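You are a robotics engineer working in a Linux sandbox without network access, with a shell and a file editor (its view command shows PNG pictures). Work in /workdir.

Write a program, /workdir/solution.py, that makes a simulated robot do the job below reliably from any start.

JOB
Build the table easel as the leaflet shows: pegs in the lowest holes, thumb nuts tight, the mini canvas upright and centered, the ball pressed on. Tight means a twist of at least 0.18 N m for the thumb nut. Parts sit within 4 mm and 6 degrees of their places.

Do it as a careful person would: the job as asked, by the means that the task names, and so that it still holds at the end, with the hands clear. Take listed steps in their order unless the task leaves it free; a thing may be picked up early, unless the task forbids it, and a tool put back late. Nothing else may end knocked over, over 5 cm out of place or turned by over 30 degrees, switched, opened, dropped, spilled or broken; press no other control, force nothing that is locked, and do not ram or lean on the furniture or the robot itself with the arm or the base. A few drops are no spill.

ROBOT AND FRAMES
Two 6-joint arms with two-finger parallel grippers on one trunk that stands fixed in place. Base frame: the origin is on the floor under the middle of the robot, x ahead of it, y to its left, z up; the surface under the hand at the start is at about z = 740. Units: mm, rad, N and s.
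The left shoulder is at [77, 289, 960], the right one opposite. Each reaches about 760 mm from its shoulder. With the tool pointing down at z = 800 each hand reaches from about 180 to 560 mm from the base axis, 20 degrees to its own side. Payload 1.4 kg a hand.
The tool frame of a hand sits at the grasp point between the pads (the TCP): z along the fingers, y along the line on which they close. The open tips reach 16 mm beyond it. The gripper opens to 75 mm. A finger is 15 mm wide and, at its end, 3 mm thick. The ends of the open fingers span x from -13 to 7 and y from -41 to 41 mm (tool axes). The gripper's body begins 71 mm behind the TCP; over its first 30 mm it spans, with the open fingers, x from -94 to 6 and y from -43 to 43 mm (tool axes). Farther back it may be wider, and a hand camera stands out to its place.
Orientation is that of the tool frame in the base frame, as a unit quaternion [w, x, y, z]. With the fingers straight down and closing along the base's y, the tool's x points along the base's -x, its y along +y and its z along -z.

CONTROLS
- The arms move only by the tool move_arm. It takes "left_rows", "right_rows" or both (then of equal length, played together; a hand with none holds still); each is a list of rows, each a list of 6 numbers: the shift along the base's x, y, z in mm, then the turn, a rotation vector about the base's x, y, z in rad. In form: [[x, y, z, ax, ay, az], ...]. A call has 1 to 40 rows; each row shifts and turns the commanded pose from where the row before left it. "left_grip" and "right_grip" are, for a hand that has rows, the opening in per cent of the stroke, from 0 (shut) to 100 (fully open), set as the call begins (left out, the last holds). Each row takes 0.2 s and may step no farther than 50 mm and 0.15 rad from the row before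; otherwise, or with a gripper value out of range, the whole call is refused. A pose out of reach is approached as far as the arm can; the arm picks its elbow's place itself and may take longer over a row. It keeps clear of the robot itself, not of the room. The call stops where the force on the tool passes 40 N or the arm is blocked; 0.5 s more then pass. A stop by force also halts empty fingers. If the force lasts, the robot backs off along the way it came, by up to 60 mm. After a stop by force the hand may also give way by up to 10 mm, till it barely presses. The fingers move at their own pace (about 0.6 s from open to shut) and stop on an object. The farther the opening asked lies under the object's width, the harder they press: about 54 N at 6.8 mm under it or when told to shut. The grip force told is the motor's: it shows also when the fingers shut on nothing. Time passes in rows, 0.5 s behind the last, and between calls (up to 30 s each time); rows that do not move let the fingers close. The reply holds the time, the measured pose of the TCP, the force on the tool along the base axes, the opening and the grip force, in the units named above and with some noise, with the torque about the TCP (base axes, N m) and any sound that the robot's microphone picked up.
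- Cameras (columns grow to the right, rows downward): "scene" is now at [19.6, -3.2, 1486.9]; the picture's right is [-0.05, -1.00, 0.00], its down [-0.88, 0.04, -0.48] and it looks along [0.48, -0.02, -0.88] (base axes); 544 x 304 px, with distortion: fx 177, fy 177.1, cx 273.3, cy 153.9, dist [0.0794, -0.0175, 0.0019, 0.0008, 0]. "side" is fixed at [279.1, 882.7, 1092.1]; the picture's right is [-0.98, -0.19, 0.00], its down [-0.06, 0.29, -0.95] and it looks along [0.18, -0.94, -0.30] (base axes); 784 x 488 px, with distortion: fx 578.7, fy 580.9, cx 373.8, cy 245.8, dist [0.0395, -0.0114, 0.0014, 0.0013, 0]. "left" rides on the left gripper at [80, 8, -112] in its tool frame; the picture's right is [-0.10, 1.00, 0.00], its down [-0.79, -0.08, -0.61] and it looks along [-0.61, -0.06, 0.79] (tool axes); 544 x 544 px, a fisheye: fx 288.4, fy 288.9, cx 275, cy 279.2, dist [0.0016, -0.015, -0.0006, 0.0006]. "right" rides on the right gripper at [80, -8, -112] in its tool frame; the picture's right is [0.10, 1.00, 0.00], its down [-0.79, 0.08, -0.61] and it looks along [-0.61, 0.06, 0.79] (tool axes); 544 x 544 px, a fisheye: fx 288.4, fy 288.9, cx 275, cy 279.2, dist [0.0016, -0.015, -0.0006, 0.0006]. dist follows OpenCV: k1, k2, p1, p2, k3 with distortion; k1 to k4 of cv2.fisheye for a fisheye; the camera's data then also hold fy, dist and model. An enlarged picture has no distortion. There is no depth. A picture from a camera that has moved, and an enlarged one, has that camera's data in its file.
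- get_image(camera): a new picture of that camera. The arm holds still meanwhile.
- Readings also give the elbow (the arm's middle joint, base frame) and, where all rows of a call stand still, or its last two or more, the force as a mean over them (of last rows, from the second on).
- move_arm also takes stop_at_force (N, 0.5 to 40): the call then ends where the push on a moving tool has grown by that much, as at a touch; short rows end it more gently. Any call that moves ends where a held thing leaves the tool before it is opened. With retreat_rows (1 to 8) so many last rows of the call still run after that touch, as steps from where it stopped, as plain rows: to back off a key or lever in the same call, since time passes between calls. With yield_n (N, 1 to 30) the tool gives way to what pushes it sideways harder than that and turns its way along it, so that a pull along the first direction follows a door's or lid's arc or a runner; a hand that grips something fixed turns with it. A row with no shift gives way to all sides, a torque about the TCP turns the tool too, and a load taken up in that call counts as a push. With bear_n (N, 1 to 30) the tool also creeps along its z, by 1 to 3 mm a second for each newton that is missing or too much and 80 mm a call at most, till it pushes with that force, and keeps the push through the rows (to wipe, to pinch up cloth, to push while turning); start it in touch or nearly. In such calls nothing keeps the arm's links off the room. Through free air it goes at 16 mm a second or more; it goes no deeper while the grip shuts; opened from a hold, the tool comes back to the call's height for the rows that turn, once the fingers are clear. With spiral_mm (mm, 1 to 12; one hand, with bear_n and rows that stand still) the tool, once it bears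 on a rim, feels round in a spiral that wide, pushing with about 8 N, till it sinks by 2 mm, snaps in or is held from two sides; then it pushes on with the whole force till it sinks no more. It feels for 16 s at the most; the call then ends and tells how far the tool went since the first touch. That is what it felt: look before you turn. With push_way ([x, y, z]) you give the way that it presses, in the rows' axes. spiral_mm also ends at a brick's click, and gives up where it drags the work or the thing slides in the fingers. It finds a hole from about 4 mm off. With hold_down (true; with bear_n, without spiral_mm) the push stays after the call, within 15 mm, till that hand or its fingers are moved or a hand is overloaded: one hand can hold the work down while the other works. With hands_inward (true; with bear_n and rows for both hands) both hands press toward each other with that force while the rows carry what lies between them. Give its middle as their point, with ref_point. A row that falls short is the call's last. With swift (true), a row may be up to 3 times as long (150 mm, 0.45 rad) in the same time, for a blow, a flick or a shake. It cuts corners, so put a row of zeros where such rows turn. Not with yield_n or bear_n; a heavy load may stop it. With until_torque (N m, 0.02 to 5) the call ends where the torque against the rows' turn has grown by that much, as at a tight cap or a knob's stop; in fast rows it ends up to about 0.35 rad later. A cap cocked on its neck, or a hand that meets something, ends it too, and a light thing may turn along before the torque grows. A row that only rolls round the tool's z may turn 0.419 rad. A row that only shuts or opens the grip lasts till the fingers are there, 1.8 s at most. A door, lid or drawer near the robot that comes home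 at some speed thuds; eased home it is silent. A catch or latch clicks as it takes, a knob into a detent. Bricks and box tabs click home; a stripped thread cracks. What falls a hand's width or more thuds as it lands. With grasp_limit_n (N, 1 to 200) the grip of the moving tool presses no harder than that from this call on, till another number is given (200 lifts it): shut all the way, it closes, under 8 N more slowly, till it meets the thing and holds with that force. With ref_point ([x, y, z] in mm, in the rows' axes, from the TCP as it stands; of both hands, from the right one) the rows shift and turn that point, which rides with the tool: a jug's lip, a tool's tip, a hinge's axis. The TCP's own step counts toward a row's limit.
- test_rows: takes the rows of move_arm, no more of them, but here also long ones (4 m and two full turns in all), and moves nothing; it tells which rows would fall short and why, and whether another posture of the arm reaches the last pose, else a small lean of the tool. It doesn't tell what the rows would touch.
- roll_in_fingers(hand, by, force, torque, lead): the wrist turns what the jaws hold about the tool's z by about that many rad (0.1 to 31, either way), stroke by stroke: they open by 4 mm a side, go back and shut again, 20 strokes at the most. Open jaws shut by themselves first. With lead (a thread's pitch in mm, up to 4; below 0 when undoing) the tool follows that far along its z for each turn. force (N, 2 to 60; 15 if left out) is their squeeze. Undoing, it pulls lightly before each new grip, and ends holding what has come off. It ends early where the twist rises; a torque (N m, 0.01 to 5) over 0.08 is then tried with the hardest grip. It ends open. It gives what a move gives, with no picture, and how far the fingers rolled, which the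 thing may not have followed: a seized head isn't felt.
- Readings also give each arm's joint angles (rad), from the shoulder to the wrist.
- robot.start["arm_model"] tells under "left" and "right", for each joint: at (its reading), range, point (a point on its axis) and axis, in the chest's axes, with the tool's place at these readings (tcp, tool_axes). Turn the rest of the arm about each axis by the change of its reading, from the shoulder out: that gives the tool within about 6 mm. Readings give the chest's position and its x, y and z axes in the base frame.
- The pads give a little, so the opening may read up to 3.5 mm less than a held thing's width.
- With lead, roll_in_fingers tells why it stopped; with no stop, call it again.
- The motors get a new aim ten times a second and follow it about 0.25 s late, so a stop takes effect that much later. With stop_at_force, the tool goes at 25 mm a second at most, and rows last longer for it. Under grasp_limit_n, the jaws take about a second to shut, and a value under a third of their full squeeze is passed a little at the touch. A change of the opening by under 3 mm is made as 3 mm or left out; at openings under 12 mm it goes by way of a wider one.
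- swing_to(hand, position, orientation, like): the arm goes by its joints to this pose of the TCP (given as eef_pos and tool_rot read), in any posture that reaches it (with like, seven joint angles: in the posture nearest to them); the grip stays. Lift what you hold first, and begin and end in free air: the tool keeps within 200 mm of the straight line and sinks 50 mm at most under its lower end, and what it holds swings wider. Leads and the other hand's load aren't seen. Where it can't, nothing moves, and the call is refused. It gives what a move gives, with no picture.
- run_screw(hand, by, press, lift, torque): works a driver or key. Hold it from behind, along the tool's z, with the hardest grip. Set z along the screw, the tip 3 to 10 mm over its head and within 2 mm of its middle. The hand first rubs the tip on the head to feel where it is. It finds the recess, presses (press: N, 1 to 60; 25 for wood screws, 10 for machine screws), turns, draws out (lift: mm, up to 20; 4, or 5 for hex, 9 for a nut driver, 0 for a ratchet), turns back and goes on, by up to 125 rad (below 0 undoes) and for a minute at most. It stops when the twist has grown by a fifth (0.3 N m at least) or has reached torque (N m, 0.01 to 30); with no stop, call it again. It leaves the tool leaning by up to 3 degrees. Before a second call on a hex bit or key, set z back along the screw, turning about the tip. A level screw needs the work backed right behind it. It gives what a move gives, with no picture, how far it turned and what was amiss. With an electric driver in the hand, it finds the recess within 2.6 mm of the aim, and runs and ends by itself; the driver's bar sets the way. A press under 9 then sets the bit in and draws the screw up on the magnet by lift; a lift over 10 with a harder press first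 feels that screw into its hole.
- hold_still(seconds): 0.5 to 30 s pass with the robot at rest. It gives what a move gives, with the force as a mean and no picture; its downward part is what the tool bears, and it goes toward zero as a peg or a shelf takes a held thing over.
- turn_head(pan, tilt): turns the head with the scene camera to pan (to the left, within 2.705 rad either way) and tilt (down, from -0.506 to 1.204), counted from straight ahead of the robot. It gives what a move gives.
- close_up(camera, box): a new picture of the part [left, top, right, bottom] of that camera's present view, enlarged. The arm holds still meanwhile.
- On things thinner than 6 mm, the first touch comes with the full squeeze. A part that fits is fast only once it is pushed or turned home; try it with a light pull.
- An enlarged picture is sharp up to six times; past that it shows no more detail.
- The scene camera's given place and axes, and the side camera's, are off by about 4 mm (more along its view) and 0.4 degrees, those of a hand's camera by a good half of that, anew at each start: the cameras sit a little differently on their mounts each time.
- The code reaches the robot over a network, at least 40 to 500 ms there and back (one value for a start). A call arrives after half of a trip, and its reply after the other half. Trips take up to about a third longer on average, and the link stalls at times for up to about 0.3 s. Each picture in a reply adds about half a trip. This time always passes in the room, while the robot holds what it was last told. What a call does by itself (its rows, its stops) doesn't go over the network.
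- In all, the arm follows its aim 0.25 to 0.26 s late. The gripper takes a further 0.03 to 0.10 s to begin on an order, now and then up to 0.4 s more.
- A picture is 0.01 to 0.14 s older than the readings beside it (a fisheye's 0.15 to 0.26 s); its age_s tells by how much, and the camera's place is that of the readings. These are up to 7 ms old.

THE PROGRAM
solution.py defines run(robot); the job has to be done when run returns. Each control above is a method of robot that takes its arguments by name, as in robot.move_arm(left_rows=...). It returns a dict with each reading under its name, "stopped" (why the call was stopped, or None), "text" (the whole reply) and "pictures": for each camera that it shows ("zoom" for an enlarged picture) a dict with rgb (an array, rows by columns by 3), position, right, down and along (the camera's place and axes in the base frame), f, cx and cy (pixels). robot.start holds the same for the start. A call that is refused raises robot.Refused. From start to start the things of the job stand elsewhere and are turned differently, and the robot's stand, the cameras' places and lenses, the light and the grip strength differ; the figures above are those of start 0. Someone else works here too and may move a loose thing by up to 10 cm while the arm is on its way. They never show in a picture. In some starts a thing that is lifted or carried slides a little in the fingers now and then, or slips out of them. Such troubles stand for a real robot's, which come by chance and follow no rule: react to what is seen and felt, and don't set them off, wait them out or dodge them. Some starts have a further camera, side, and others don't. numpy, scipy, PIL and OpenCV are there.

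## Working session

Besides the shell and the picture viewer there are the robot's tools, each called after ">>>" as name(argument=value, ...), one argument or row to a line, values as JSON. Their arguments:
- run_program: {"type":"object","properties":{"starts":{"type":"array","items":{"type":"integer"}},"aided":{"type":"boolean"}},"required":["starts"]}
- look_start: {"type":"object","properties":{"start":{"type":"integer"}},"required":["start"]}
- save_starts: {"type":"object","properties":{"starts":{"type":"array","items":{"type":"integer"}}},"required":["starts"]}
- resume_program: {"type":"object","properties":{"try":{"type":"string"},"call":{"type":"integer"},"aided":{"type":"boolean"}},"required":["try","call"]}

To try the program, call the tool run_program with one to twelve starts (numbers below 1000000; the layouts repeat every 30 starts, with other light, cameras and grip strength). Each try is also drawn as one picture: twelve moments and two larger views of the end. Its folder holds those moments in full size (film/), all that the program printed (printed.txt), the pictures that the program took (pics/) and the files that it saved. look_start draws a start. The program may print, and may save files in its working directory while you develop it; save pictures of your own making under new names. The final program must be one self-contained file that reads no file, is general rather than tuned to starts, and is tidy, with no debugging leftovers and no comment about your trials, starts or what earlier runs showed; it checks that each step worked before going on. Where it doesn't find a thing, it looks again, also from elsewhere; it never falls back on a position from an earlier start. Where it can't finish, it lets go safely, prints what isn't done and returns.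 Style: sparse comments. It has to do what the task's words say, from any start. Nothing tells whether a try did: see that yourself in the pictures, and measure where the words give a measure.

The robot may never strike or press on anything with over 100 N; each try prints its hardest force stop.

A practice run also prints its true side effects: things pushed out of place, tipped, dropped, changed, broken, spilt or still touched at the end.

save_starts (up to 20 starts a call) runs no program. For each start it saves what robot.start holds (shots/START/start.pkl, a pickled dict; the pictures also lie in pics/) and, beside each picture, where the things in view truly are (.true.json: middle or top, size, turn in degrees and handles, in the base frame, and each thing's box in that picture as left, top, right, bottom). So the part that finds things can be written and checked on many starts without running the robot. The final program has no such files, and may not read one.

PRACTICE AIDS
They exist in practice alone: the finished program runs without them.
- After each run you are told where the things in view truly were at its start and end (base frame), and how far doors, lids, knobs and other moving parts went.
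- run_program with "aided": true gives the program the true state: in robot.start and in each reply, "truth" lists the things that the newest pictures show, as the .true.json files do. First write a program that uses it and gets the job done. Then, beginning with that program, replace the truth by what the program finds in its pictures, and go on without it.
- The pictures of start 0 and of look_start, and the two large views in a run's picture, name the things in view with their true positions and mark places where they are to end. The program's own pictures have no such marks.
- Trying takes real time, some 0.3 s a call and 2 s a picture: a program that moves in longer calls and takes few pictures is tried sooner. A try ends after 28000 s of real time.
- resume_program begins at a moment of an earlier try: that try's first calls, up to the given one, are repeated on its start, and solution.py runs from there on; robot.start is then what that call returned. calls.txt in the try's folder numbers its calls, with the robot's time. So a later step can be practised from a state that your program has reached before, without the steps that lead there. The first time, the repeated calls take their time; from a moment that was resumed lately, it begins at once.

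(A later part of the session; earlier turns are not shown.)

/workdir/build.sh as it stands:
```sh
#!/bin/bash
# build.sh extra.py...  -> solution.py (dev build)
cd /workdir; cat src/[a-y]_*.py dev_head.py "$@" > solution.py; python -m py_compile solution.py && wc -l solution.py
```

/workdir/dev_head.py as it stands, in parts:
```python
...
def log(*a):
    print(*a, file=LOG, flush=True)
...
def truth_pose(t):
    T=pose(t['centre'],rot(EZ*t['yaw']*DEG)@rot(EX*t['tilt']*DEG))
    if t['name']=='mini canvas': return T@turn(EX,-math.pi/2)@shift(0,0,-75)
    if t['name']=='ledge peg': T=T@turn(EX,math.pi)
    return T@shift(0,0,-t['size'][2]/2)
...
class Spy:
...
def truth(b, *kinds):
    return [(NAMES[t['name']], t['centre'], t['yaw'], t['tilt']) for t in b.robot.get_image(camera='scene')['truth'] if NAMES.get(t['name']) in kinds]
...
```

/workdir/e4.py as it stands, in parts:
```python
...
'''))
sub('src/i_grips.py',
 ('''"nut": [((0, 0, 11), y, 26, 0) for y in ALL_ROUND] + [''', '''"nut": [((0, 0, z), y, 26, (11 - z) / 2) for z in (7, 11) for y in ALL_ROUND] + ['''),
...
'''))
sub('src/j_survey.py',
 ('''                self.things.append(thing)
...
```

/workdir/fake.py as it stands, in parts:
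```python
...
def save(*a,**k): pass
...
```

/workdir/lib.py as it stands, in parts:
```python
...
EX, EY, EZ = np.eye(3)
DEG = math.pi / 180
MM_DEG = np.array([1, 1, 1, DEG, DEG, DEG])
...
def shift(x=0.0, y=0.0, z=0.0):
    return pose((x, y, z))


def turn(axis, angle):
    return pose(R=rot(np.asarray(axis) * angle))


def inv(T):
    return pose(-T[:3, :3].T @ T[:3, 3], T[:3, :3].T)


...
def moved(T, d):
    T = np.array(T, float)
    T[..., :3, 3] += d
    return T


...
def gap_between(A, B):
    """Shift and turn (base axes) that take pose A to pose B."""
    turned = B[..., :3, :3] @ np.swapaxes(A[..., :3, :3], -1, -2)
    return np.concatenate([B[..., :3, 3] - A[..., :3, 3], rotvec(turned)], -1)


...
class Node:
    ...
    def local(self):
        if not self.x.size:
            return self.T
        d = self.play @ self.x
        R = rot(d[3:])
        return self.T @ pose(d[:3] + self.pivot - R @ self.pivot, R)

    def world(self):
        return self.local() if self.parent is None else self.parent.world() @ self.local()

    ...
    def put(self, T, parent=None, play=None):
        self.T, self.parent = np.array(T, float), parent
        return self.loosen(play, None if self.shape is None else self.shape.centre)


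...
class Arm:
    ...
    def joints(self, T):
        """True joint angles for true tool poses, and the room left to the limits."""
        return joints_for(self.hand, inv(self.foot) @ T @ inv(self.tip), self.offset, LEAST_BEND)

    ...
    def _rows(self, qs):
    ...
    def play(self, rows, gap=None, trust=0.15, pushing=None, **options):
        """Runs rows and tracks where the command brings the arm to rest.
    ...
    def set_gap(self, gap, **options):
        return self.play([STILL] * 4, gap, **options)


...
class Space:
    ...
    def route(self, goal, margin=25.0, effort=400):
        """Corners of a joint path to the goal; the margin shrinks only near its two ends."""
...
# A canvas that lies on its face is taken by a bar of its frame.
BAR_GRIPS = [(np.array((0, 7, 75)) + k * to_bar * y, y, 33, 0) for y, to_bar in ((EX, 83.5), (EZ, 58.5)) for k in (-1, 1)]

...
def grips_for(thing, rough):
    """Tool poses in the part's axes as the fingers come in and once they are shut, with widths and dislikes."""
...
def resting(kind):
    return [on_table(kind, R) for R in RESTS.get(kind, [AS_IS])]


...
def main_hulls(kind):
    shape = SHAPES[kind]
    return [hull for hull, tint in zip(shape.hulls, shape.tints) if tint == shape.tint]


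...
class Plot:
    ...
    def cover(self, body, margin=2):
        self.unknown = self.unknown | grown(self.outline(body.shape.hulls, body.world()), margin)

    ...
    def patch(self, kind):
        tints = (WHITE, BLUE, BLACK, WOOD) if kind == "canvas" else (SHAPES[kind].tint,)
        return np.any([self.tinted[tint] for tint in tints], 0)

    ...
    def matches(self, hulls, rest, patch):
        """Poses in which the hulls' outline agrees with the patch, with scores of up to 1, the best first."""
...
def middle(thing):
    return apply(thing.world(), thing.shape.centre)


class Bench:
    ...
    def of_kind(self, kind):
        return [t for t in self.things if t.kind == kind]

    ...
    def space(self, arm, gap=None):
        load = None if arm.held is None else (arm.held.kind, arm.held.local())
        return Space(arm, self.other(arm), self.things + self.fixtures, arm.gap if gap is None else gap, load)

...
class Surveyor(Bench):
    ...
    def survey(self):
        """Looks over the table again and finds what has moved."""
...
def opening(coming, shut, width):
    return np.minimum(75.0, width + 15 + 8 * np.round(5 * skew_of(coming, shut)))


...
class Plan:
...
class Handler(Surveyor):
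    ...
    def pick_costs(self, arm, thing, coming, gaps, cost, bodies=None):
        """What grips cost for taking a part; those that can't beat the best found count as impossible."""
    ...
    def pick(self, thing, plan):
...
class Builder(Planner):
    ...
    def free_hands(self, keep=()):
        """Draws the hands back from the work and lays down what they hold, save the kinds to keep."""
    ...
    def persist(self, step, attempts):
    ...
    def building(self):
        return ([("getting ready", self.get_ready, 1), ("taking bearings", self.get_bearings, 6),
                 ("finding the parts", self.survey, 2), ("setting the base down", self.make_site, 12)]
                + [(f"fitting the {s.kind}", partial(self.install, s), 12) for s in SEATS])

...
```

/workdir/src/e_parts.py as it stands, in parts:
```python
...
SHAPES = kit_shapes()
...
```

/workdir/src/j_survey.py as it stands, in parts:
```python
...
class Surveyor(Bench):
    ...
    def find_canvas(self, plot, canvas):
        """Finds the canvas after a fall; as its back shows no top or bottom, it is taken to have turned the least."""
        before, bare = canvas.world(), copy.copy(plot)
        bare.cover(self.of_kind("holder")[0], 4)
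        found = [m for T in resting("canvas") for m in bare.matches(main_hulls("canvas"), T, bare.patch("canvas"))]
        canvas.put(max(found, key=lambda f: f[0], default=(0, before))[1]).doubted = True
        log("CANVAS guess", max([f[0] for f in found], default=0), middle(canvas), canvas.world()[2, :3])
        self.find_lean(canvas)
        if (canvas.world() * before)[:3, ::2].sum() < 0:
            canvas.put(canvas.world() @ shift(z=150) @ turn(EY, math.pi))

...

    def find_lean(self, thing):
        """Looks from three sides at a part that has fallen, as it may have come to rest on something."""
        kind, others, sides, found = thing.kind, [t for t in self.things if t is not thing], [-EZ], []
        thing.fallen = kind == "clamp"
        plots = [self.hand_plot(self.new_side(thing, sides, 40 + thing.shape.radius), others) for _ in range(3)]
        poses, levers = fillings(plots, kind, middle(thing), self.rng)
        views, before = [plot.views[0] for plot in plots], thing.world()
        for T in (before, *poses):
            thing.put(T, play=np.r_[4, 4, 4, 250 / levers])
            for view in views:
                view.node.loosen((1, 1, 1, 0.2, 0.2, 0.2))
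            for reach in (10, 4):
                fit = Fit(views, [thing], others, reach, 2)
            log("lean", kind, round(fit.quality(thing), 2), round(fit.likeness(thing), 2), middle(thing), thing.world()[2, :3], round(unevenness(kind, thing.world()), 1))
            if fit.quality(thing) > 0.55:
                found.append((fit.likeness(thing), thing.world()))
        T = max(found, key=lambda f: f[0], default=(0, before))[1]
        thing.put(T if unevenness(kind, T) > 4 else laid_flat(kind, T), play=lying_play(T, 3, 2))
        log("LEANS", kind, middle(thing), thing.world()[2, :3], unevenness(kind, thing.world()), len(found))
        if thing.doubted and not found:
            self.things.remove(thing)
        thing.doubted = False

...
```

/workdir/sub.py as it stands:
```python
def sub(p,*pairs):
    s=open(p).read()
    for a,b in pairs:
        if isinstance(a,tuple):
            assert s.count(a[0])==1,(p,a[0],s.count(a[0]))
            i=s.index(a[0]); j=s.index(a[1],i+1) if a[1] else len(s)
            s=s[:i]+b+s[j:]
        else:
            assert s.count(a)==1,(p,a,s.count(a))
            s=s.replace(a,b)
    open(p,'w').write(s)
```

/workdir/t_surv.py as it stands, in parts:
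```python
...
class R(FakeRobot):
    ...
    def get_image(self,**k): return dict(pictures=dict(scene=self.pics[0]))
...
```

```bash
cd /workdir; python - <<'E'
from sub import sub
sub('src/i_grips.py',("""BAR_GRIPS = [(np.array((0, 7, 75)) + k * to_bar * y, y, 33, 0) for y, to_bar in ((EX, 83.5), (EZ, 58.5)) for k in (-1, 1)]""","""BAR_GRIPS = [(np.array((0, 7, 75)) + k * out * y, y, 33, 0) for y, out in ((EX, 83.5), (EZ, 58.5)) for k in (-1, 1)]"""))
E
cat src/[a-y]_*.py > lib.py; python final.py tmp/f.py
cat > x24.py <<'E'
import random
def drop_canvas(b, arm, q, k):
    corners = b.space(arm).route(q, 25) or [q]
    qs, last = [], arm.q
    for c in corners:
        n = int(np.abs(c - last).max() / 0.07) + 2
        ease = np.linspace(0, 1, n + 1)[1:]
        qs += [last + (c - last) * (0.5 * t + 0.5 * t * t * (3 - 2 * t)) for t in ease] + [c]
        last = c
    rows = arm._rows(np.array(qs))
    if k: arm.play(rows[:k])
    log('DROP at', k, len(rows), arm.held.world()[:3].round(2).tolist())
    arm.play(rows[k:k + 4], arm.gap + 5)
    arm.set_gap(0)
def compare(b):
    tr = [t for t in b.robot.get_image(camera='scene')['truth'] if t['name'] == 'mini canvas']
    log('TRUTH', [(t['centre'], t['yaw'], t['tilt']) for t in tr], truth(b, 'holder'))
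    for c in b.of_kind('canvas'):
        log('MINE', middle(c), c.world()[:3, :3].round(2).tolist(), 'ERR', [gap_between(truth_pose(t), c.world()) / MM_DEG for t in tr])
def run(robot):
    b = Builder(Spy(robot))
    for name, step, attempts in b.building()[:3]: b.persist(step, attempts)
    thing = b.of_kind('canvas')[0]
    coming, shut, width, dislike = grips_for(thing, True)
    arm = b.arms[0]
    cost = b.pick_costs(arm, thing, coming, opening(coming, shut, width), dislike)
    i = cost.argmin()
    b.pick(thing, Plan(cost[i], arm, coming[i], shut[i], width[i], None))
    opts = [shift(400, 120, 880) @ turn(EZ, a) @ turn(EX, -10 * DEG) @ inv(thing.local()) for a in (1.6, 2.9, 0.7, 2.2)]
    q, room = arm.joints(np.array(opts))
    drop_canvas(b, arm, q[room.argmax()], random.choice([0, 1, 2, 3, 4, 5, 6]))
    b.free_hands()
    save('d', b)
    b.survey()
    compare(b)
    save('e', b)
E
./build.sh x24.py
```

```text
undefined set()
unused globals [] ['numpy']
unused attrs set()
3040 lines
3200 solution.py
```

>>> run_program(
  starts=[195,196,197,198,199,300,301,302,303,304],
  aided=true,
)

```text
start 195: the program ran to its end; ended at 307 s after 103 calls; force stops 0; side effects: none; picture: runs/073_start195/film.png
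truly, at the start (base frame, mm): easel base middle [370.0, 235.0, 764.0], turned -169.0 degrees; easel upright middle [373.0, 481.0, 748.0], turned -4.0 degrees; ledge peg middle [528.0, 34.0, 747.0], turned 144.0 degrees; easel upright middle [454.0, 517.0, 748.0], turned 14.0 degrees; ledge peg middle [544.0, -110.0, 747.0], turned -32.0 degrees; canvas ledge middle [379.0, 33.0, 750.0], turned 11.0 degrees; cross rail middle [559.0, -227.0, 748.0], turned -113.0 degrees; easel mast middle [285.0, 540.0, 746.0], turned -13.0 degrees; mini canvas middle [577.0, 428.0, 821.0], turned -109.0 degrees; canvas clamp middle [582.0, 138.0, 753.0], turned 82.0 degrees; thumb nut middle [359.0, -72.0, 747.0], turned -97.0 degrees; thumb nut middle [242.0, -177.0, 747.0], turned 7.0 degrees; mast ball middle [325.0, -234.0, 751.0], turned 103.0 degrees; peg holder middle [310.0, -150.0, 755.0], turned -90.0 degrees; canvas holder middle [577.0, 428.0, 755.0], turned -109.0 degrees
truly, at the end (base frame, mm): easel base middle [370.0, 235.0, 764.0], turned -169.0 degrees; easel upright middle [373.0, 481.0, 748.0], turned -4.0 degrees; ledge peg middle [528.0, 34.0, 747.0], turned 144.0 degrees; easel upright middle [454.0, 517.0, 748.0], turned 14.0 degrees; ledge peg middle [544.0, -110.0, 747.0], turned -32.0 degrees; canvas ledge middle [379.0, 33.0, 750.0], turned 11.0 degrees; cross rail middle [559.0, -227.0, 748.0], turned -113.0 degrees; easel mast middle [285.0, 540.0, 746.0], turned -13.0 degrees; mini canvas middle [570.0, 376.0, 845.0], turned -117.0 degrees; canvas clamp middle [582.0, 138.0, 753.0], turned 82.0 degrees; thumb nut middle [359.0, -72.0, 747.0], turned -97.0 degrees; thumb nut middle [242.0, -177.0, 747.0], turned 7.0 degrees; mast ball middle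 [325.0, -234.0, 751.0], turned 103.0 degrees; canvas holder middle [577.0, 428.0, 755.0], turned -109.0 degrees; wine charm box middle [330.0, -590.0, 753.0], turned -82.0 degrees; varnish jar middle [330.0, -690.0, 760.0], turned -90.0 degrees

start 196: the program ran to its end; ended at 314 s after 99 calls; force stops 0; side effects: none; picture: runs/073_start196/film.png
truly, at the start (base frame, mm): easel base middle [504.0, 202.0, 764.0], turned -98.0 degrees; easel upright middle [376.0, 467.0, 748.0], turned -5.0 degrees; ledge peg middle [681.0, -245.0, 747.0], turned -162.0 degrees; easel upright middle [457.0, 422.0, 748.0], turned 8.0 degrees; ledge peg middle [368.0, -107.0, 747.0], turned -74.0 degrees; canvas ledge middle [452.0, 26.0, 750.0], turned -4.0 degrees; cross rail middle [518.0, -75.0, 748.0], turned 23.0 degrees; easel mast middle [317.0, 487.0, 746.0], turned 2.0 degrees; mini canvas middle [685.0, 443.0, 821.0], turned -89.0 degrees; canvas clamp middle [664.0, -65.0, 753.0], turned -167.0 degrees; thumb nut middle [422.0, -313.0, 747.0], turned -100.0 degrees; thumb nut middle [645.0, 136.0, 747.0], turned 107.0 degrees; mast ball middle [449.0, -218.0, 751.0], turned -66.0 degrees; wine charm box middle [380.0, -640.0, 753.0], turned -82.0 degrees; peg holder middle [360.0, -200.0, 755.0], turned -90.0 degrees; varnish jar middle [380.0, -740.0, 760.0], turned -90.0 degrees
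truly, at the end (base frame, mm): easel base middle [504.0, 202.0, 764.0], turned -98.0 degrees; easel upright middle [376.0, 467.0, 748.0], turned -5.0 degrees; ledge peg middle [681.0, -245.0, 747.0], turned -162.0 degrees; easel upright middle [457.0, 422.0, 748.0], turned 8.0 degrees; ledge peg middle [368.0, -107.0, 747.0], turned -74.0 degrees; canvas ledge middle [452.0, 26.0, 750.0], turned -4.0 degrees; cross rail middle [518.0, -75.0, 748.0], turned 23.0 degrees; easel mast middle [317.0, 487.0, 746.0], turned 2.0 degrees; mini canvas middle [620.0, 435.0, 768.0], turned -88.0 degrees; canvas clamp middle [664.0, -65.0, 753.0], turned -167.0 degrees; thumb nut middle [422.0, -313.0, 747.0], turned -100.0 degrees; thumb nut middle [645.0, 136.0, 747.0], turned 107.0 degrees; mast ball middle [449.0, -218.0, 751.0], turned -66.0 degrees; canvas holder middle [541.0, 442.0, 755.0], turned -89.0 degrees; wine charm box middle [380.0, -640.0, 753.0], turned -82.0 degrees; varnish jar middle [380.0, -740.0, 760.0], turned -90.0 degrees

start 197: the program ran to its end; ended at 404 s after 121 calls; force stops 0; side effects: none; picture: runs/073_start197/film.png
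truly, at the start (base frame, mm): easel base middle [442.0, 79.0, 764.0], turned 174.0 degrees; easel upright middle [370.0, 305.0, 748.0], turned 3.0 degrees; ledge peg middle [334.0, -237.0, 747.0], turned 32.0 degrees; easel upright middle [489.0, 337.0, 748.0], turned -6.0 degrees; ledge peg middle [264.0, -238.0, 747.0], turned -79.0 degrees; canvas ledge middle [424.0, -142.0, 750.0], turned 3.0 degrees; cross rail middle [504.0, -234.0, 748.0], turned -5.0 degrees; easel mast middle [280.0, 235.0, 746.0], turned -7.0 degrees; mini canvas middle [597.0, 306.0, 821.0], turned -87.0 degrees; canvas clamp middle [526.0, -423.0, 753.0], turned -173.0 degrees; thumb nut middle [591.0, -104.0, 747.0], turned -102.0 degrees; thumb nut middle [417.0, -54.0, 747.0], turned 104.0 degrees; mast ball middle [289.0, -33.0, 751.0], turned -128.0 degrees; peg holder middle [310.0, -350.0, 755.0], turned -90.0 degrees
truly, at the end (base frame, mm): easel base middle [442.0, 79.0, 764.0], turned 174.0 degrees; easel upright middle [370.0, 305.0, 749.0], turned 3.0 degrees; ledge peg middle [334.0, -237.0, 747.0], turned 32.0 degrees; easel upright middle [489.0, 337.0, 748.0], turned -6.0 degrees; ledge peg middle [264.0, -238.0, 747.0], turned -79.0 degrees; canvas ledge middle [424.0, -142.0, 750.0], turned 3.0 degrees; cross rail middle [504.0, -234.0, 748.0], turned -5.0 degrees; easel mast middle [280.0, 235.0, 746.0], turned -7.0 degrees; mini canvas middle [446.0, 337.0, 773.0], turned -119.0 degrees; canvas clamp middle [526.0, -423.0, 753.0], turned -173.0 degrees; thumb nut middle [591.0, -104.0, 747.0], turned -102.0 degrees; thumb nut middle [417.0, -54.0, 747.0], turned 104.0 degrees; mast ball middle [289.0, -33.0, 751.0], turned -128.0 degrees; canvas holder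 middle [547.0, 303.0, 755.0], turned -87.0 degrees

start 198: the program ran to its end; ended at 321 s after 96 calls; force stops 0; side effects: none; picture: runs/073_start198/film.png
truly, at the start (base frame, mm): easel base middle [452.0, 204.0, 764.0], turned 26.0 degrees; easel upright middle [323.0, 496.0, 748.0], turned 6.0 degrees; ledge peg middle [537.0, -128.0, 747.0], turned 5.0 degrees; easel upright middle [427.0, 488.0, 748.0], turned -6.0 degrees; ledge peg middle [247.0, 133.0, 747.0], turned 156.0 degrees; canvas ledge middle [372.0, -12.0, 750.0], turned 1.0 degrees; cross rail middle [363.0, -102.0, 748.0], turned 16.0 degrees; easel mast middle [233.0, 516.0, 746.0], turned -14.0 degrees; mini canvas middle [586.0, 461.0, 821.0], turned -82.0 degrees; canvas clamp middle [340.0, -278.0, 753.0], turned -67.0 degrees; thumb nut middle [243.0, 53.0, 747.0], turned -99.0 degrees; thumb nut middle [490.0, -217.0, 747.0], turned -91.0 degrees; mast ball middle [326.0, -175.0, 751.0], turned 82.0 degrees; peg holder middle [260.0, -200.0, 755.0], turned -90.0 degrees; canvas holder middle [587.0, 461.0, 755.0], turned -82.0 degrees; leaflet middle [701.0, 29.0, 873.0], turned -91.0 degrees
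truly, at the end (base frame, mm): easel base middle [452.0, 204.0, 764.0], turned 26.0 degrees; easel upright middle [323.0, 496.0, 748.0], turned 6.0 degrees; ledge peg middle [537.0, -128.0, 747.0], turned 5.0 degrees; easel upright middle [427.0, 488.0, 748.0], turned -6.0 degrees; ledge peg middle [247.0, 133.0, 747.0], turned 156.0 degrees; canvas ledge middle [372.0, -12.0, 750.0], turned 1.0 degrees; cross rail middle [363.0, -102.0, 748.0], turned 16.0 degrees; easel mast middle [233.0, 516.0, 746.0], turned -14.0 degrees; mini canvas middle [588.0, 458.0, 768.0], turned -92.0 degrees; canvas clamp middle [340.0, -278.0, 753.0], turned -67.0 degrees; thumb nut middle [243.0, 53.0, 747.0], turned -99.0 degrees; thumb nut middle [490.0, -217.0, 747.0], turned -91.0 degrees; mast ball middle [326.0, -175.0, 751.0], turned 82.0 degrees; canvas holder middle [503.0, 450.0, 755.0], turned -82.0 degrees; leaflet middle [701.0, 29.0, 873.0], turned -91.0 degrees

start 199: the program ran to its end; ended at 231 s after 86 calls; force stops 0; side effects: none; picture: runs/073_start199/film.png
truly, at the start (base frame, mm): easel base middle [454.0, 150.0, 764.0], turned -3.0 degrees; easel upright middle [367.0, 386.0, 748.0], turned 5.0 degrees; ledge peg middle [310.0, 7.0, 747.0], turned -16.0 degrees; easel upright middle [412.0, 395.0, 748.0], turned -2.0 degrees; ledge peg middle [414.0, -367.0, 747.0], turned -104.0 degrees; canvas ledge middle [516.0, -19.0, 750.0], turned 7.0 degrees; cross rail middle [389.0, -139.0, 748.0], turned -3.0 degrees; easel mast middle [296.0, 443.0, 746.0], turned -3.0 degrees; mini canvas middle [534.0, 419.0, 821.0], turned -121.0 degrees; canvas clamp middle [420.0, -301.0, 753.0], turned 165.0 degrees; thumb nut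 middle [338.0, -47.0, 747.0], turned 156.0 degrees; thumb nut middle [506.0, -241.0, 747.0], turned -18.0 degrees; mast ball middle [278.0, -60.0, 751.0], turned -42.0 degrees; peg holder middle [310.0, -250.0, 755.0], turned -90.0 degrees; canvas holder middle [534.0, 418.0, 755.0], turned -121.0 degrees
truly, at the end (base frame, mm): easel base middle [454.0, 150.0, 764.0], turned -3.0 degrees; easel upright middle [367.0, 386.0, 748.0], turned 5.0 degrees; ledge peg middle [310.0, 7.0, 747.0], turned -16.0 degrees; easel upright middle [412.0, 395.0, 748.0], turned -2.0 degrees; ledge peg middle [414.0, -367.0, 747.0], turned -104.0 degrees; canvas ledge middle [516.0, -19.0, 750.0], turned 7.0 degrees; cross rail middle [389.0, -139.0, 748.0], turned -3.0 degrees; easel mast middle [296.0, 443.0, 746.0], turned -3.0 degrees; mini canvas middle [514.0, 357.0, 845.0], turned -136.0 degrees; canvas clamp middle [420.0, -301.0, 753.0], turned 165.0 degrees; thumb nut middle [338.0, -47.0, 747.0], turned 156.0 degrees; thumb nut middle [506.0, -241.0, 747.0], turned -18.0 degrees; mast ball middle [278.0, -60.0, 751.0], turned -42.0 degrees; canvas holder middle [534.0, 418.0, 755.0], turned -121.0 degrees; wine charm box middle [330.0, -690.0, 753.0], turned -82.0 degrees; peg holder middle [310.0, -250.0, 755.0], turned -90.0 degrees

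start 300: the program ran to its end; ended at 312 s after 102 calls; force stops 0; side effects: none; picture: runs/073_start300/film.png
truly, at the start (base frame, mm): easel base middle [558.0, 5.0, 764.0], turned 171.0 degrees; easel upright middle [430.0, 271.0, 748.0], turned 2.0 degrees; ledge peg middle [523.0, -274.0, 747.0], turned -21.0 degrees; easel upright middle [465.0, 286.0, 748.0], turned 0.0 degrees; ledge peg middle [379.0, -59.0, 747.0], turned 47.0 degrees; canvas ledge middle [422.0, -468.0, 750.0], turned 13.0 degrees; cross rail middle [606.0, -392.0, 748.0], turned -120.0 degrees; easel mast middle [350.0, 282.0, 746.0], turned 9.0 degrees; mini canvas middle [553.0, 322.0, 821.0], turned -78.0 degrees; canvas clamp middle [584.0, -149.0, 753.0], turned -62.0 degrees; thumb nut middle [455.0, -226.0, 747.0], turned 110.0 degrees; thumb nut middle [311.0, -239.0, 747.0], turned -123.0 degrees; mast ball middle [330.0, 52.0, 751.0], turned 50.0 degrees; peg holder middle [360.0, -350.0, 755.0], turned -90.0 degrees; canvas holder middle [554.0, 322.0, 755.0], turned -78.0 degrees
truly, at the end (base frame, mm): easel base middle [558.0, 5.0, 764.0], turned 171.0 degrees; easel upright middle [430.0, 271.0, 748.0], turned 2.0 degrees; ledge peg middle [523.0, -274.0, 747.0], turned -21.0 degrees; easel upright middle [465.0, 286.0, 748.0], turned 0.0 degrees; ledge peg middle [379.0, -59.0, 747.0], turned 47.0 degrees; canvas ledge middle [422.0, -468.0, 750.0], turned 13.0 degrees; cross rail middle [606.0, -392.0, 748.0], turned -120.0 degrees; easel mast middle [350.0, 282.0, 746.0], turned 9.0 degrees; mini canvas middle [516.0, 308.0, 845.0], turned -83.0 degrees; canvas clamp middle [584.0, -149.0, 753.0], turned -62.0 degrees; thumb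 nut middle [455.0, -226.0, 747.0], turned 110.0 degrees; thumb nut middle [311.0, -239.0, 747.0], turned -123.0 degrees; mast ball middle [330.0, 52.0, 751.0], turned 50.0 degrees; canvas holder middle [521.0, 315.0, 755.0], turned -77.0 degrees; peg holder middle [360.0, -350.0, 755.0], turned -90.0 degrees; wine charm box middle [380.0, -790.0, 753.0], turned -82.0 degrees

start 301: the program ran to its end; ended at 244 s after 84 calls; force stops 0; side effects: none; picture: runs/073_start301/film.png
truly, at the start (base frame, mm): easel base middle [551.0, 133.0, 764.0], turned 5.0 degrees; easel upright middle [566.0, 399.0, 748.0], turned -11.0 degrees; ledge peg middle [392.0, -389.0, 747.0], turned -2.0 degrees; easel upright middle [450.0, 337.0, 748.0], turned 12.0 degrees; ledge peg middle [378.0, 53.0, 747.0], turned -50.0 degrees; canvas ledge middle [574.0, -83.0, 750.0], turned 20.0 degrees; cross rail middle [549.0, -243.0, 748.0], turned 17.0 degrees; easel mast middle [378.0, 291.0, 746.0], turned 0.0 degrees; mini canvas middle [738.0, 366.0, 821.0], turned -99.0 degrees; canvas clamp middle [723.0, 56.0, 753.0], turned -112.0 degrees; thumb nut middle [494.0, -325.0, 747.0], turned -168.0 degrees; thumb nut middle [420.0, -159.0, 747.0], turned 130.0 degrees; mast ball middle [729.0, -206.0, 751.0], turned -16.0 degrees; peg holder middle [410.0, -300.0, 755.0], turned -90.0 degrees
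truly, at the end (base frame, mm): easel base middle [551.0, 133.0, 764.0], turned 5.0 degrees; easel upright middle [561.0, 400.0, 748.0], turned -9.0 degrees; ledge peg middle [392.0, -389.0, 747.0], turned -2.0 degrees; easel upright middle [450.0, 337.0, 748.0], turned 12.0 degrees; ledge peg middle [378.0, 53.0, 747.0], turned -50.0 degrees; canvas ledge middle [574.0, -83.0, 750.0], turned 20.0 degrees; cross rail middle [549.0, -243.0, 748.0], turned 17.0 degrees; easel mast middle [378.0, 291.0, 746.0], turned 0.0 degrees; mini canvas middle [691.0, 383.0, 768.0], turned -98.0 degrees; canvas clamp middle [723.0, 56.0, 753.0], turned -112.0 degrees; thumb nut middle [494.0, -325.0, 747.0], turned -168.0 degrees; thumb nut middle [420.0, -159.0, 747.0], turned 130.0 degrees; mast ball middle [729.0, -206.0, 751.0], turned -16.0 degrees; canvas holder middle [612.0, 389.0, 755.0], turned -98.0 degrees; peg holder middle [410.0, -300.0, 755.0], turned -90.0 degrees; wine charm box middle [430.0, -740.0, 753.0], turned -82.0 degrees

start 302: the program ran to its end; ended at 334 s after 94 calls; force stops 0; side effects: none; picture: runs/073_start302/film.png
truly, at the start (base frame, mm): easel base middle [517.0, 111.0, 764.0], turned -87.0 degrees; easel upright middle [418.0, 458.0, 748.0], turned -3.0 degrees; ledge peg middle [388.0, -104.0, 747.0], turned 152.0 degrees; easel upright middle [565.0, 393.0, 748.0], turned -6.0 degrees; ledge peg middle [440.0, -213.0, 747.0], turned 76.0 degrees; canvas ledge middle [533.0, -51.0, 750.0], turned 3.0 degrees; cross rail middle [580.0, -152.0, 748.0], turned -13.0 degrees; easel mast middle [347.0, 341.0, 746.0], turned -3.0 degrees; mini canvas middle [720.0, 381.0, 821.0], turned -85.0 degrees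; canvas clamp middle [296.0, -122.0, 753.0], turned -178.0 degrees; thumb nut middle [362.0, -42.0, 747.0], turned -45.0 degrees; thumb nut middle [469.0, -362.0, 747.0], turned -4.0 degrees; mast ball middle [523.0, -291.0, 751.0], turned -48.0 degrees; peg holder middle [360.0, -250.0, 755.0], turned -90.0 degrees
truly, at the end (base frame, mm): easel base middle [517.0, 111.0, 764.0], turned -87.0 degrees; easel upright middle [418.0, 458.0, 748.0], turned -3.0 degrees; ledge peg middle [388.0, -104.0, 747.0], turned 152.0 degrees; easel upright middle [510.0, 388.0, 748.0], turned 4.0 degrees; ledge peg middle [440.0, -213.0, 747.0], turned 76.0 degrees; canvas ledge middle [533.0, -51.0, 750.0], turned 3.0 degrees; cross rail middle [580.0, -152.0, 748.0], turned -13.0 degrees; easel mast middle [347.0, 341.0, 746.0], turned -3.0 degrees; mini canvas middle [554.0, 366.0, 821.0], turned -86.0 degrees; canvas clamp middle [296.0, -122.0, 753.0], turned -178.0 degrees; thumb nut middle [362.0, -42.0, 747.0], turned -45.0 degrees; thumb nut middle [469.0, -362.0, 747.0], turned -4.0 degrees; mast ball middle [523.0, -291.0, 751.0], turned -48.0 degrees; canvas holder middle [554.0, 367.0, 755.0], turned -86.0 degrees; peg holder middle [360.0, -250.0, 755.0], turned -90.0 degrees; wine charm box middle [380.0, -690.0, 753.0], turned -82.0 degrees

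start 303: the program ran to its end; ended at 241 s after 87 calls; force stops 0; side effects: none; picture: runs/073_start303/film.png
truly, at the start (base frame, mm): easel base middle [486.0, 133.0, 764.0], turned -156.0 degrees; easel upright middle [363.0, 415.0, 748.0], turned 0.0 degrees; ledge peg middle [492.0, -23.0, 747.0], turned -146.0 degrees; easel upright middle [435.0, 426.0, 748.0], turned 24.0 degrees; ledge peg middle [395.0, -168.0, 747.0], turned 33.0 degrees; canvas ledge middle [410.0, -91.0, 750.0], turned 179.0 degrees; cross rail middle [527.0, -323.0, 748.0], turned 169.0 degrees; easel mast middle [302.0, 468.0, 746.0], turned 3.0 degrees; mini canvas middle [600.0, 466.0, 821.0], turned -121.0 degrees; canvas clamp middle [589.0, -82.0, 753.0], turned 146.0 degrees; thumb nut middle [445.0, -241.0, 747.0], turned -155.0 degrees; thumb nut middle [311.0, -10.0, 747.0], turned 108.0 degrees; mast ball middle [389.0, -231.0, 751.0], turned 161.0 degrees; peg holder middle [310.0, -200.0, 755.0], turned -90.0 degrees
truly, at the end (base frame, mm): easel base middle [486.0, 133.0, 764.0], turned -156.0 degrees; easel upright middle [363.0, 415.0, 748.0], turned 0.0 degrees; ledge peg middle [492.0, -23.0, 747.0], turned -146.0 degrees; easel upright middle [435.0, 426.0, 748.0], turned 24.0 degrees; ledge peg middle [395.0, -168.0, 747.0], turned 33.0 degrees; canvas ledge middle [410.0, -91.0, 750.0], turned 179.0 degrees; cross rail middle [527.0, -323.0, 748.0], turned 169.0 degrees; easel mast middle [302.0, 468.0, 746.0], turned 3.0 degrees; mini canvas middle [646.0, 322.0, 749.0], turned -133.0 degrees; canvas clamp middle [589.0, -82.0, 753.0], turned 146.0 degrees; thumb nut middle [445.0, -241.0, 747.0], turned -155.0 degrees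; thumb nut middle [311.0, -10.0, 747.0], turned 108.0 degrees; mast ball middle [389.0, -231.0, 751.0], turned 161.0 degrees; canvas holder middle [599.0, 468.0, 755.0], turned -122.0 degrees; wine charm box middle [330.0, -640.0, 753.0], turned -82.0 degrees; varnish jar middle [330.0, -740.0, 760.0], turned -90.0 degrees

start 304: the program ran to its end; ended at 284 s after 88 calls; force stops 0; side effects: none; picture: runs/073_start304/film.png
truly, at the start (base frame, mm): easel base middle [564.0, 191.0, 764.0], turned -1.0 degrees; easel upright middle [504.0, 469.0, 748.0], turned -1.0 degrees; ledge peg middle [318.0, 257.0, 747.0], turned 81.0 degrees; easel upright middle [440.0, 514.0, 748.0], turned 10.0 degrees; ledge peg middle [305.0, -113.0, 747.0], turned -107.0 degrees; canvas ledge middle [332.0, 25.0, 750.0], turned -91.0 degrees; cross rail middle [476.0, 38.0, 748.0], turned -20.0 degrees; easel mast middle [368.0, 565.0, 746.0], turned 1.0 degrees; mini canvas middle [652.0, 498.0, 821.0], turned -114.0 degrees; canvas clamp middle [604.0, -154.0, 753.0], turned 76.0 degrees; thumb nut middle [432.0, -110.0, 747.0], turned 76.0 degrees; thumb nut middle [584.0, -245.0, 747.0], turned 10.0 degrees; mast ball middle [540.0, -67.0, 751.0], turned -75.0 degrees; wine charm box middle [380.0, -590.0, 753.0], turned -82.0 degrees; peg holder middle [360.0, -150.0, 755.0], turned -90.0 degrees; varnish jar middle [380.0, -690.0, 760.0], turned -90.0 degrees
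truly, at the end (base frame, mm): easel base middle [564.0, 191.0, 764.0], turned -1.0 degrees; easel upright middle [504.0, 469.0, 748.0], turned -1.0 degrees; ledge peg middle [318.0, 257.0, 747.0], turned 81.0 degrees; easel upright middle [440.0, 514.0, 748.0], turned 10.0 degrees; ledge peg middle [305.0, -113.0, 747.0], turned -107.0 degrees; canvas ledge middle [332.0, 25.0, 750.0], turned -91.0 degrees; cross rail middle [476.0, 38.0, 748.0], turned -20.0 degrees; easel mast middle [368.0, 565.0, 746.0], turned 1.0 degrees; mini canvas middle [733.0, 423.0, 765.0], turned -116.0 degrees; canvas clamp middle [604.0, -154.0, 753.0], turned 76.0 degrees; thumb nut middle [432.0, -110.0, 747.0], turned 76.0 degrees; thumb nut middle [584.0, -245.0, 747.0], turned 10.0 degrees; mast ball middle [540.0, -67.0, 751.0], turned -75.0 degrees; leaflet middle [824.0, 73.0, 873.0], turned -81.0 degrees; canvas holder middle [652.0, 497.0, 755.0], turned -114.0 degrees; wine charm box middle [380.0, -590.0, 753.0], turned -82.0 degrees
```

```bash
cd /workdir; for d in runs/073_*; do echo "== $d"; grep -e ^CANVAS -e '^LEANS' -e ^TRUTH -e ^MINE -e TROUBLE -e '^stand' $d/log.txt | cut -c1-260; done
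```

```text
== runs/073_start195
stand 0.9385359489899383
stand 0.9260585194178812
CANVAS guess 0.28878124164165353 [343.12  37.6  815.  ] [0. 0. 1.]
LEANS canvas [343.12  37.6  815.  ] [0. 0. 1.] 0.0 0
LEANS canvas [599.19 400.26 815.  ] [0. 0. 1.] 0.0 0
TRUTH [([570.0, 376.0, 845.0], -117.0, 90)] [('holder', [577.0, 428.0, 755.0], -109.0, 0)]
MINE [599.19 400.26 815.  ] [[-0.45, 0.89, 0.0], [-0.89, -0.45, 0.0], [0.0, 0.0, 1.0]] ERR [array([ 29.17,  24.27, -30.  ,  -0.  ,  -0.  ,   0.32])]
== runs/073_start196
stand 0.9779216137171594
stand 0.9809054858492874
CANVAS guess 0.3949535979528147 [612.82 527.74 749.02] [ 0. -1.  0.]
LEANS canvas [612.82 527.74 749.02] [ 0. -1.  0.] 0.0 0
LEANS canvas [623.86 441.94 768.19] [ 0.   -0.97  0.25] 38.928955713505054 2
TRUTH [([620.0, 435.0, 768.0], -88.0, 15)] [('holder', [541.0, 442.0, 755.0], -89.0, 0)]
MINE [623.86 441.94 768.19] [[-0.03, -0.25, -0.97], [1.0, -0.0, -0.03], [0.0, -0.97, 0.25]] ERR [array([148.78,  11.62,   0.59,  -0.46,  -0.41, 179.64])]
== runs/073_start197
stand 0.8887261954265917
stand 0.8926770032659433
CANVAS guess 0.6097157744147884 [466.48 353.87 749.02] [0. 1. 0.]
LEANS canvas [466.48 353.87 749.02] [0. 1. 0.] 0.0 0
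LEANS canvas [452.25 335.9  772.25] [-0.05  1.   -0.08] 34.20042878393953 2
TRUTH [([446.0, 337.0, 773.0], -119.0, 175)] [('holder', [547.0, 303.0, 755.0], -87.0, 0)]
MINE [452.25 335.9  772.25] [[-0.49, -0.09, -0.87], [-0.87, -0.0, 0.49], [-0.05, 1.0, -0.08]] ERR [array([ 6.11, -1.45, 11.75, -2.18, -9.75, -0.3 ])]
== runs/073_start198
stand 0.9411245903807474
stand 0.9363060743310685
CANVAS guess 0.41190609755426866 [563.22 546.45 749.02] [ 0. -1.  0.]
LEANS canvas [563.22 546.45 749.02] [ 0. -1.  0.] 0.0 0
LEANS canvas [593.61 463.88 768.78] [ 0.04 -0.98 -0.21] 39.564212993763206 2
TRUTH [([588.0, 458.0, 768.0], -92.0, 12)] [('holder', [503.0, 450.0, 755.0], -82.0, 0)]
MINE [593.61 463.88 768.78] [[-0.04, -0.21, 0.98], [-1.0, -0.03, -0.05], [0.04, -0.98, -0.21]] ERR [array([ 5.75,  6.77, 32.41, -1.12, 24.39, -0.68])]
== runs/073_start199
stand 0.9223273252598252
stand 0.9506081005897408
CANVAS guess 0.46060953784608905 [535.11 375.44 815.  ] [0. 0. 1.]
LEANS canvas [510.45 351.48 841.75] [0.06 0.06 1.  ] 33.798493971980506 1
TRUTH [([514.0, 357.0, 845.0], -136.0, 90)] [('holder', [534.0, 418.0, 755.0], -121.0, 0)]
MINE [510.45 351.48 841.75] [[-0.73, 0.69, -0.0], [-0.68, -0.72, 0.08], [0.06, 0.06, 1.0]] ERR [array([ -3.38, -11.88,  -2.98,  -4.87,  -0.17,  -0.59])]
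== runs/073_start300
stand 0.9544169508763978
stand 0.9518054980122741
CANVAS guess 0.5031211424082594 [600.94 357.   749.02] [0. 1. 0.]
LEANS canvas [600.94 357.   749.02] [0. 1. 0.] 0.0 0
LEANS canvas [546.92 320.73 815.  ] [0. 0. 1.] 0.0 0
TRUTH [([516.0, 308.0, 845.0], -83.0, 90)] [('holder', [521.0, 315.0, 755.0], -77.0, 0)]
MINE [546.92 320.73 815.  ] [[0.12, 0.99, 0.0], [-0.99, 0.12, 0.0], [0.0, 0.0, 1.0]] ERR [array([ 30.9 ,  12.73, -30.  ,   0.  ,   0.  ,  -0.33])]
== runs/073_start301
stand 0.962792541078373
stand 0.9521803297590222
CANVAS guess 0.658320513158361 [701.63 401.55 749.02] [0. 1. 0.]
LEANS canvas [689.32 388.5  768.26] [-0.   -0.97 -0.25] 38.52611611700554 2
TRUTH [([691.0, 383.0, 768.0], -98.0, 15)] [('holder', [612.0, 389.0, 755.0], -98.0, 0)]
MINE [689.32 388.5  768.26] [[-0.14, -0.25, 0.96], [-0.99, 0.04, -0.14], [-0.0, -0.97, -0.25]] ERR [array([-1.8 ,  5.67, 38.53,  4.24, 29.23, -0.12])]
== runs/073_start302
stand 0.8662547675602893
stand 0.8985854899820664
CANVAS guess 0.31369558638395345 [454.93 -53.53 815.  ] [0. 0. 1.]
LEANS canvas [454.93 -53.53 815.  ] [0. 0. 1.] 0.0 0
LEANS canvas [545.65 358.44 820.55] [-0.    0.01  1.  ] 5.850081329016303 1
TRUTH [([554.0, 366.0, 821.0], -86.0, 90)] [('holder', [554.0, 367.0, 755.0], -86.0, 0)]
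MINE [545.65 358.44 820.55] [[0.07, 1.0, -0.01], [-1.0, 0.07, -0.0], [-0.0, 0.01, 1.0]] ERR [array([-7.95, -7.35, -0.45,  0.16, -0.33,  0.12])]
== runs/073_start303
stand 0.8882466159470408
stand 0.9101117435408597
CANVAS guess 0.7887332990750255 [647.39 328.41 749.02] [0. 1. 0.]
LEANS canvas [646.8  326.55 749.02] [-0. -1. -0.] 0.0 2
TRUTH [([646.0, 322.0, 749.0], -133.0, 0)] [('holder', [599.0, 468.0, 755.0], -122.0, 0)]
MINE [646.8  326.55 749.02] [[-0.68, 0.0, 0.73], [-0.73, 0.0, -0.68], [0.0, -1.0, 0.0]] ERR [array([ 0.72,  4.47,  0.05, -0.  ,  0.  ,  0.09])]
== runs/073_start304
stand 0.9281928001655491
stand 0.9220607661822986
CANVAS guess 0.6533421639709983 [738.2  436.63 749.02] [ 0. -1.  0.]
LEANS canvas [737.15 426.66 775.71] [ 0.01 -0.97 -0.26] 47.040532843942565 1
TRUTH [([733.0, 423.0, 765.0], -116.0, 12)] [('holder', [652.0, 497.0, 755.0], -114.0, 0)]
MINE [737.15 426.66 775.71] [[-0.46, -0.23, 0.86], [-0.89, 0.11, -0.44], [0.01, -0.97, -0.26]] ERR [array([ 5.65,  4.68, 45.58, 11.61, 24.24, -1.2 ])]
```

```bash
cd /workdir; for d in runs/073_start195 runs/073_start300; do echo "== $d"; sed -n '/^DROP/,$p' $d/log.txt | cut -c1-200 | grep -v -e '^   try' | tail -50; tail -22 $d/calls.txt | cut -c1-80; done
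```

```text
== runs/073_start195
CANVAS guess 0.28878124164165353 [343.12  37.6  815.  ] [0. 0. 1.]
lean canvas 0.21 0.29 [343.72  44.91 817.61] [ 0.05 -0.1   0.99] 12.0
lean canvas 0.18 0.32 [191.08 -10.13 863.29] [ 0.68 -0.3  -0.67] 145.6
lean canvas 0.18 0.3 [192.45 -10.35 863.83] [-0.66 -0.29  0.69] 142.7
lean canvas 0.18 0.26 [199.1   -8.08 862.34] [-0.69  0.27  0.67] 145.1
lean canvas 0.2 0.34 [198.04 -12.55 862.36] [0.68 0.28 0.68] 144.6
lean canvas 0.18 0.28 [197.78  -5.78 862.76] [ 0.67  0.31 -0.68] 143.8
lean canvas 0.17 0.27 [198.41  -8.77 861.43] [-0.68 -0.26 -0.69] 142.2
lean canvas 0.16 0.23 [197.48 -10.9  859.3 ] [ 0.7  -0.26  0.67] 142.9
lean canvas 0.2 0.37 [195.52  -6.81 866.37] [-0.69  0.29 -0.66] 151.0
LEANS canvas [343.12  37.6  815.  ] [0. 0. 1.] 0.0 0
confirm holder 0.65 0.97
confirm ledge 0.99 0.97
confirm upright 0.98 0.92
confirm upright 0.0 0.93
confirm rail 0.98 0.98
confirm block 0.96 0.98
confirm clamp 0.95 0.98
confirm peg 0.91 0.99
confirm peg 0.88 0.99
confirm nut 0.94 0.9
confirm nut 0.94 0.94
confirm ball 0.88 0.98
   merit upright 0
found upright None
   merit canvas 1.402099889953194
found canvas None
   merit upright 0
found upright None
   merit canvas 1.402099889953194
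found canvas [599.19 400.26 815.  ]
   merit upright 0
found upright None
   merit upright 0
found upright None
   merit upright 1.8284794691346595
found upright [455.01 526.5  748.  ]
lean canvas 0.15 0.28 [600.21 397.15 810.17] [ 0.   -0.03  1.  ] 5.7
lean canvas 0.46 0.69 [561.62 365.74 844.39] [ 0.99  0.01 -0.13] 194.6
lean canvas 0.35 0.41 [560.25 365.5  850.05] [-1.   -0.01 -0.08] 204.5
lean canvas 0.34 0.42 [560.23 362.88 848.56] [ 0.99 -0.01  0.15] 196.5
lean canvas 0.37 0.56 [563.66 363.92 851.71] [-0.17 -0.03  0.99] 56.2
lean canvas 0.45 0.63 [562.04 367.43 848.94] [-0.99  0.01  0.14] 197.6
lean canvas 0.46 0.65 [563.93 361.89 850.29] [-0.19  0.02 -0.98] 57.7
lean canvas 0.48 0.71 [565.28 365.31 848.74] [0.19 0.02 0.98] 55.2
lean canvas 0.37 0.48 [562.2  361.11 850.98] [ 0.15 -0.03 -0.99] 52.8
LEANS canvas [599.19 400.26 815.  ] [0. 0. 1.] 0.0 0
TRUTH [([570.0, 376.0, 845.0], -117.0, 90)] [('holder', [577.0, 428.0, 755.0], -109.0, 0)]
MINE [599.19 400.26 815.  ] [[-0.45, 0.89, 0.0], [-0.89, -0.45, 0.0], [0.0, 0.0, 1.0]] ERR [array([ 29.17,  24.27, -30.  ,  -0.  ,  -0.  ,   0.32])]
SAVED e call 103
82 223.0 s move_arm
83 227.4 s move_arm
84 227.6 s get_image
85 232.1 s move_arm
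86 236.5 s move_arm
87 236.6 s get_image
88 249.1 s move_arm
89 249.2 s get_image
90 255.0 s move_arm
91 261.8 s move_arm
92 261.9 s get_image
93 269.2 s move_arm
94 276.2 s move_arm
95 276.4 s get_image
96 283.5 s move_arm
97 290.6 s move_arm
98 290.7 s get_image
99 298.0 s move_arm
100 304.8 s move_arm
101 304.9 s get_image
102 307.1 s get_image
103 307.2 s get_image
== runs/073_start300
DROP at 2 62 [[0.12, 0.99, -0.03, 521.84], [-0.99, 0.12, -0.01, 310.68], [-0.01, 0.03, 1.0, 793.3]]
SAVED d call 74
confirm base 0.98 0.99
confirm mast 0.97 0.94
CANVAS guess 0.5031211424082594 [600.94 357.   749.02] [0. 1. 0.]
lean canvas 0.04 0.07 [601.06 356.66 748.26] [-0.01  1.    0.01] 1.9
lean canvas 0.22 0.28 [499.72 339.67 851.5 ] [ 0.93  0.29 -0.24] 231.9
lean canvas 0.21 0.3 [504.67 350.08 850.68] [ 0.93 -0.28  0.25] 231.6
lean canvas 0.2 0.25 [500.43 338.25 849.59] [-0.93  0.28  0.23] 229.6
lean canvas 0.25 0.46 [501.55 342.48 845.77] [-0.96 -0.25 -0.14] 222.4
lean canvas 0.18 0.27 [506.94 338.46 850.14] [0.23 0.28 0.93] 69.5
lean canvas 0.21 0.29 [498.9  342.16 850.51] [ 0.19 -0.3  -0.94] 65.4
lean canvas 0.31 0.42 [505.35 334.32 848.68] [-0.26 -0.2   0.94] 69.0
lean canvas 0.18 0.28 [506.71 337.92 850.39] [-0.26  0.27 -0.93] 73.3
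LEANS canvas [600.94 357.   749.02] [0. 1. 0.] 0.0 0
confirm holder 0.72 0.96
confirm ledge 0.99 0.99
confirm upright 0.95 0.93
confirm upright 0.96 0.92
confirm rail 0.98 0.97
confirm block 0.97 0.98
confirm clamp 0.95 0.99
confirm peg 0.91 0.99
confirm peg 0.93 0.97
confirm nut 0.96 0.93
confirm nut 0.94 0.95
confirm ball 0.88 1.0
   merit canvas 1.3927658621125825
found canvas None
   merit canvas 1.3927658621125825
found canvas [546.92 320.73 815.  ]
lean canvas 0.28 0.36 [548.91 318.94 817.33] [ 0.   -0.02  1.  ] 3.2
lean canvas 0.17 0.25 [507.16 298.32 820.5 ] [0.52 0.83 0.21] 141.2
lean canvas 0.19 0.32 [498.85 293.25 814.01] [ 0.57 -0.81 -0.16] 137.0
lean canvas 0.17 0.3 [498.95 295.41 813.99] [-0.61 -0.77  0.2 ] 145.0
lean canvas 0.17 0.31 [503.81 294.95 815.97] [-0.21  0.81  0.54] 131.3
lean canvas 0.17 0.28 [505.5  294.92 814.22] [-0.59  0.78 -0.2 ] 142.6
lean canvas 0.16 0.28 [509.6  297.63 813.9 ] [-0.21 -0.8  -0.56] 130.6
lean canvas 0.21 0.3 [508.44 295.1  817.95] [-0.78 -0.19  0.59] 115.5
lean canvas 0.15 0.26 [506.1  294.86 814.84] [ 0.22  0.82 -0.53] 130.3
LEANS canvas [546.92 320.73 815.  ] [0. 0. 1.] 0.0 0
TRUTH [([516.0, 308.0, 845.0], -83.0, 90)] [('holder', [521.0, 315.0, 755.0], -77.0, 0)]
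MINE [546.92 320.73 815.  ] [[0.12, 0.99, 0.0], [-0.99, 0.12, 0.0], [0.0, 0.0, 1.0]] ERR [array([ 30.9 ,  12.73, -30.  ,   0.  ,   0.  ,  -0.33])]
SAVED e call 102
81 221.9 s close_up
82 232.4 s move_arm
83 232.5 s get_image
84 239.6 s move_arm
85 248.0 s move_arm
86 248.1 s get_image
87 256.5 s move_arm
88 260.5 s move_arm
89 260.6 s get_image
90 271.2 s move_arm
91 277.5 s move_arm
92 277.6 s get_image
93 284.0 s move_arm
94 292.7 s move_arm
95 293.5 s move_arm
96 293.6 s get_image
97 302.5 s move_arm
98 303.3 s move_arm
99 309.6 s move_arm
100 309.7 s get_image
101 311.9 s get_image
102 312.1 s get_image
```

```bash
cd /workdir; python - <<'E'
from sub import sub
sub('src/j_survey.py',("""        before, bare = canvas.world(), copy.copy(plot)
        bare.cover(self.of_kind("holder")[0], 4)
        found = [m for T in resting("canvas") for m in bare.matches(main_hulls("canvas"), T, bare.patch("canvas"))]
        canvas.put(max(found, key=lambda f: f[0], default=(0, before))[1]).doubted = True
        log("CANVAS guess", max([f[0] for f in found], default=0), middle(canvas), canvas.world()[2, :3])
        self.find_lean(canvas)
""","""        before, bare, rests = canvas.world(), copy.copy(plot), resting("canvas")
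        for thing in set(self.things) - {canvas}:
            bare.cover(thing, 4)
        found = [m for T in (*rests, moved(rests[0], SHAPES["holder"].high[2] * EZ))
                 for m in bare.matches(main_hulls("canvas"), T, bare.patch("canvas"))[:1]]
        canvas.put(max(found, key=lambda f: f[0], default=(0, before))[1]).doubted = True
        log("CANVAS guess", [f[0] for f in found], middle(canvas), canvas.world()[2, :3])
        self.find_lean(canvas, [T @ turn(EZ, a) for _, T in found for a in (0, math.pi)])
"""),("""    def find_lean(self, thing):""","""    def find_lean(self, thing, guesses=()):"""),("""        for T in (before, *poses):""","""        for T in (before, *guesses, *poses):"""))
E
grep -n "holder" src/e_parts.py; sed -n 40,56p src/e_parts.py; ./build.sh x24.py
```

```text
27:    holder = Shape(BLUE).box((-110, 110), (-10, 10), (0, 6), seen=False)
34:        holder.box((-110, 110), (k * 10, k * 35), (0, 30))
56:                  clamp=clamp, ball=ball, holder=holder, block=block, stretcher=stretcher)
    nut = Shape(BRASS).lathe([(12.7, 4.2), (12.7, 13.3), (12, 14)], n=24, smooth=0.8)
    nut.lathe([(7.7, 0), (7.7, 4.2)]).bore(3.2, shift(0, 0, 14))
    ball = Shape(RED).lathe([(13 * math.cos(a), 10 + 13 * math.sin(a)) for a in np.radians(BALL_RINGS)], n=24)
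    ball.bore(4, turn(EX, math.pi))
    canvas = Shape(WHITE).box((-100, 100), (-8.9, 8.9), (0, 150)).box((-68.5, 68.5), (9, 9.05), (31.5, 118.5))
    for k, tint in ((-1, BLUE), (1, WOOD)):
        canvas.box((-100, 100), (k * 8.9, k * 9), (0, 150), tint=tint, seen=False)
        canvas.seam((-100, -6, 75 + k * 75), (100, -6, 75 + k * 75), k * EZ)
        canvas.seam((k * 100, -6, 0), (k * 100, -6, 150), k * EX)
        for z in (33, 117):
            canvas.seam((k * 100, -6, z), (k * 100, 8.9, z), k * EX)
    stretcher = Shape(WOOD).box((-100, 100), (-9, -6), (0, 150))
    for k in (-1, 1):
        stretcher.box((k * 67, k * 100), (-6, 9), (0, 150)).box((-67, 67), (-6, 9), (75 + k * 42, 75 + k * 75))
    block = Shape(BLUE).box((-40, 40), (-20, 20), (0, 30))
    shapes = dict(base=base, upright=upright, peg=peg, ledge=ledge, rail=rail, nut=nut, mast=mast, canvas=canvas,
                  clamp=clamp, ball=ball, holder=holder, block=block, stretcher=stretcher)
3202 solution.py
```

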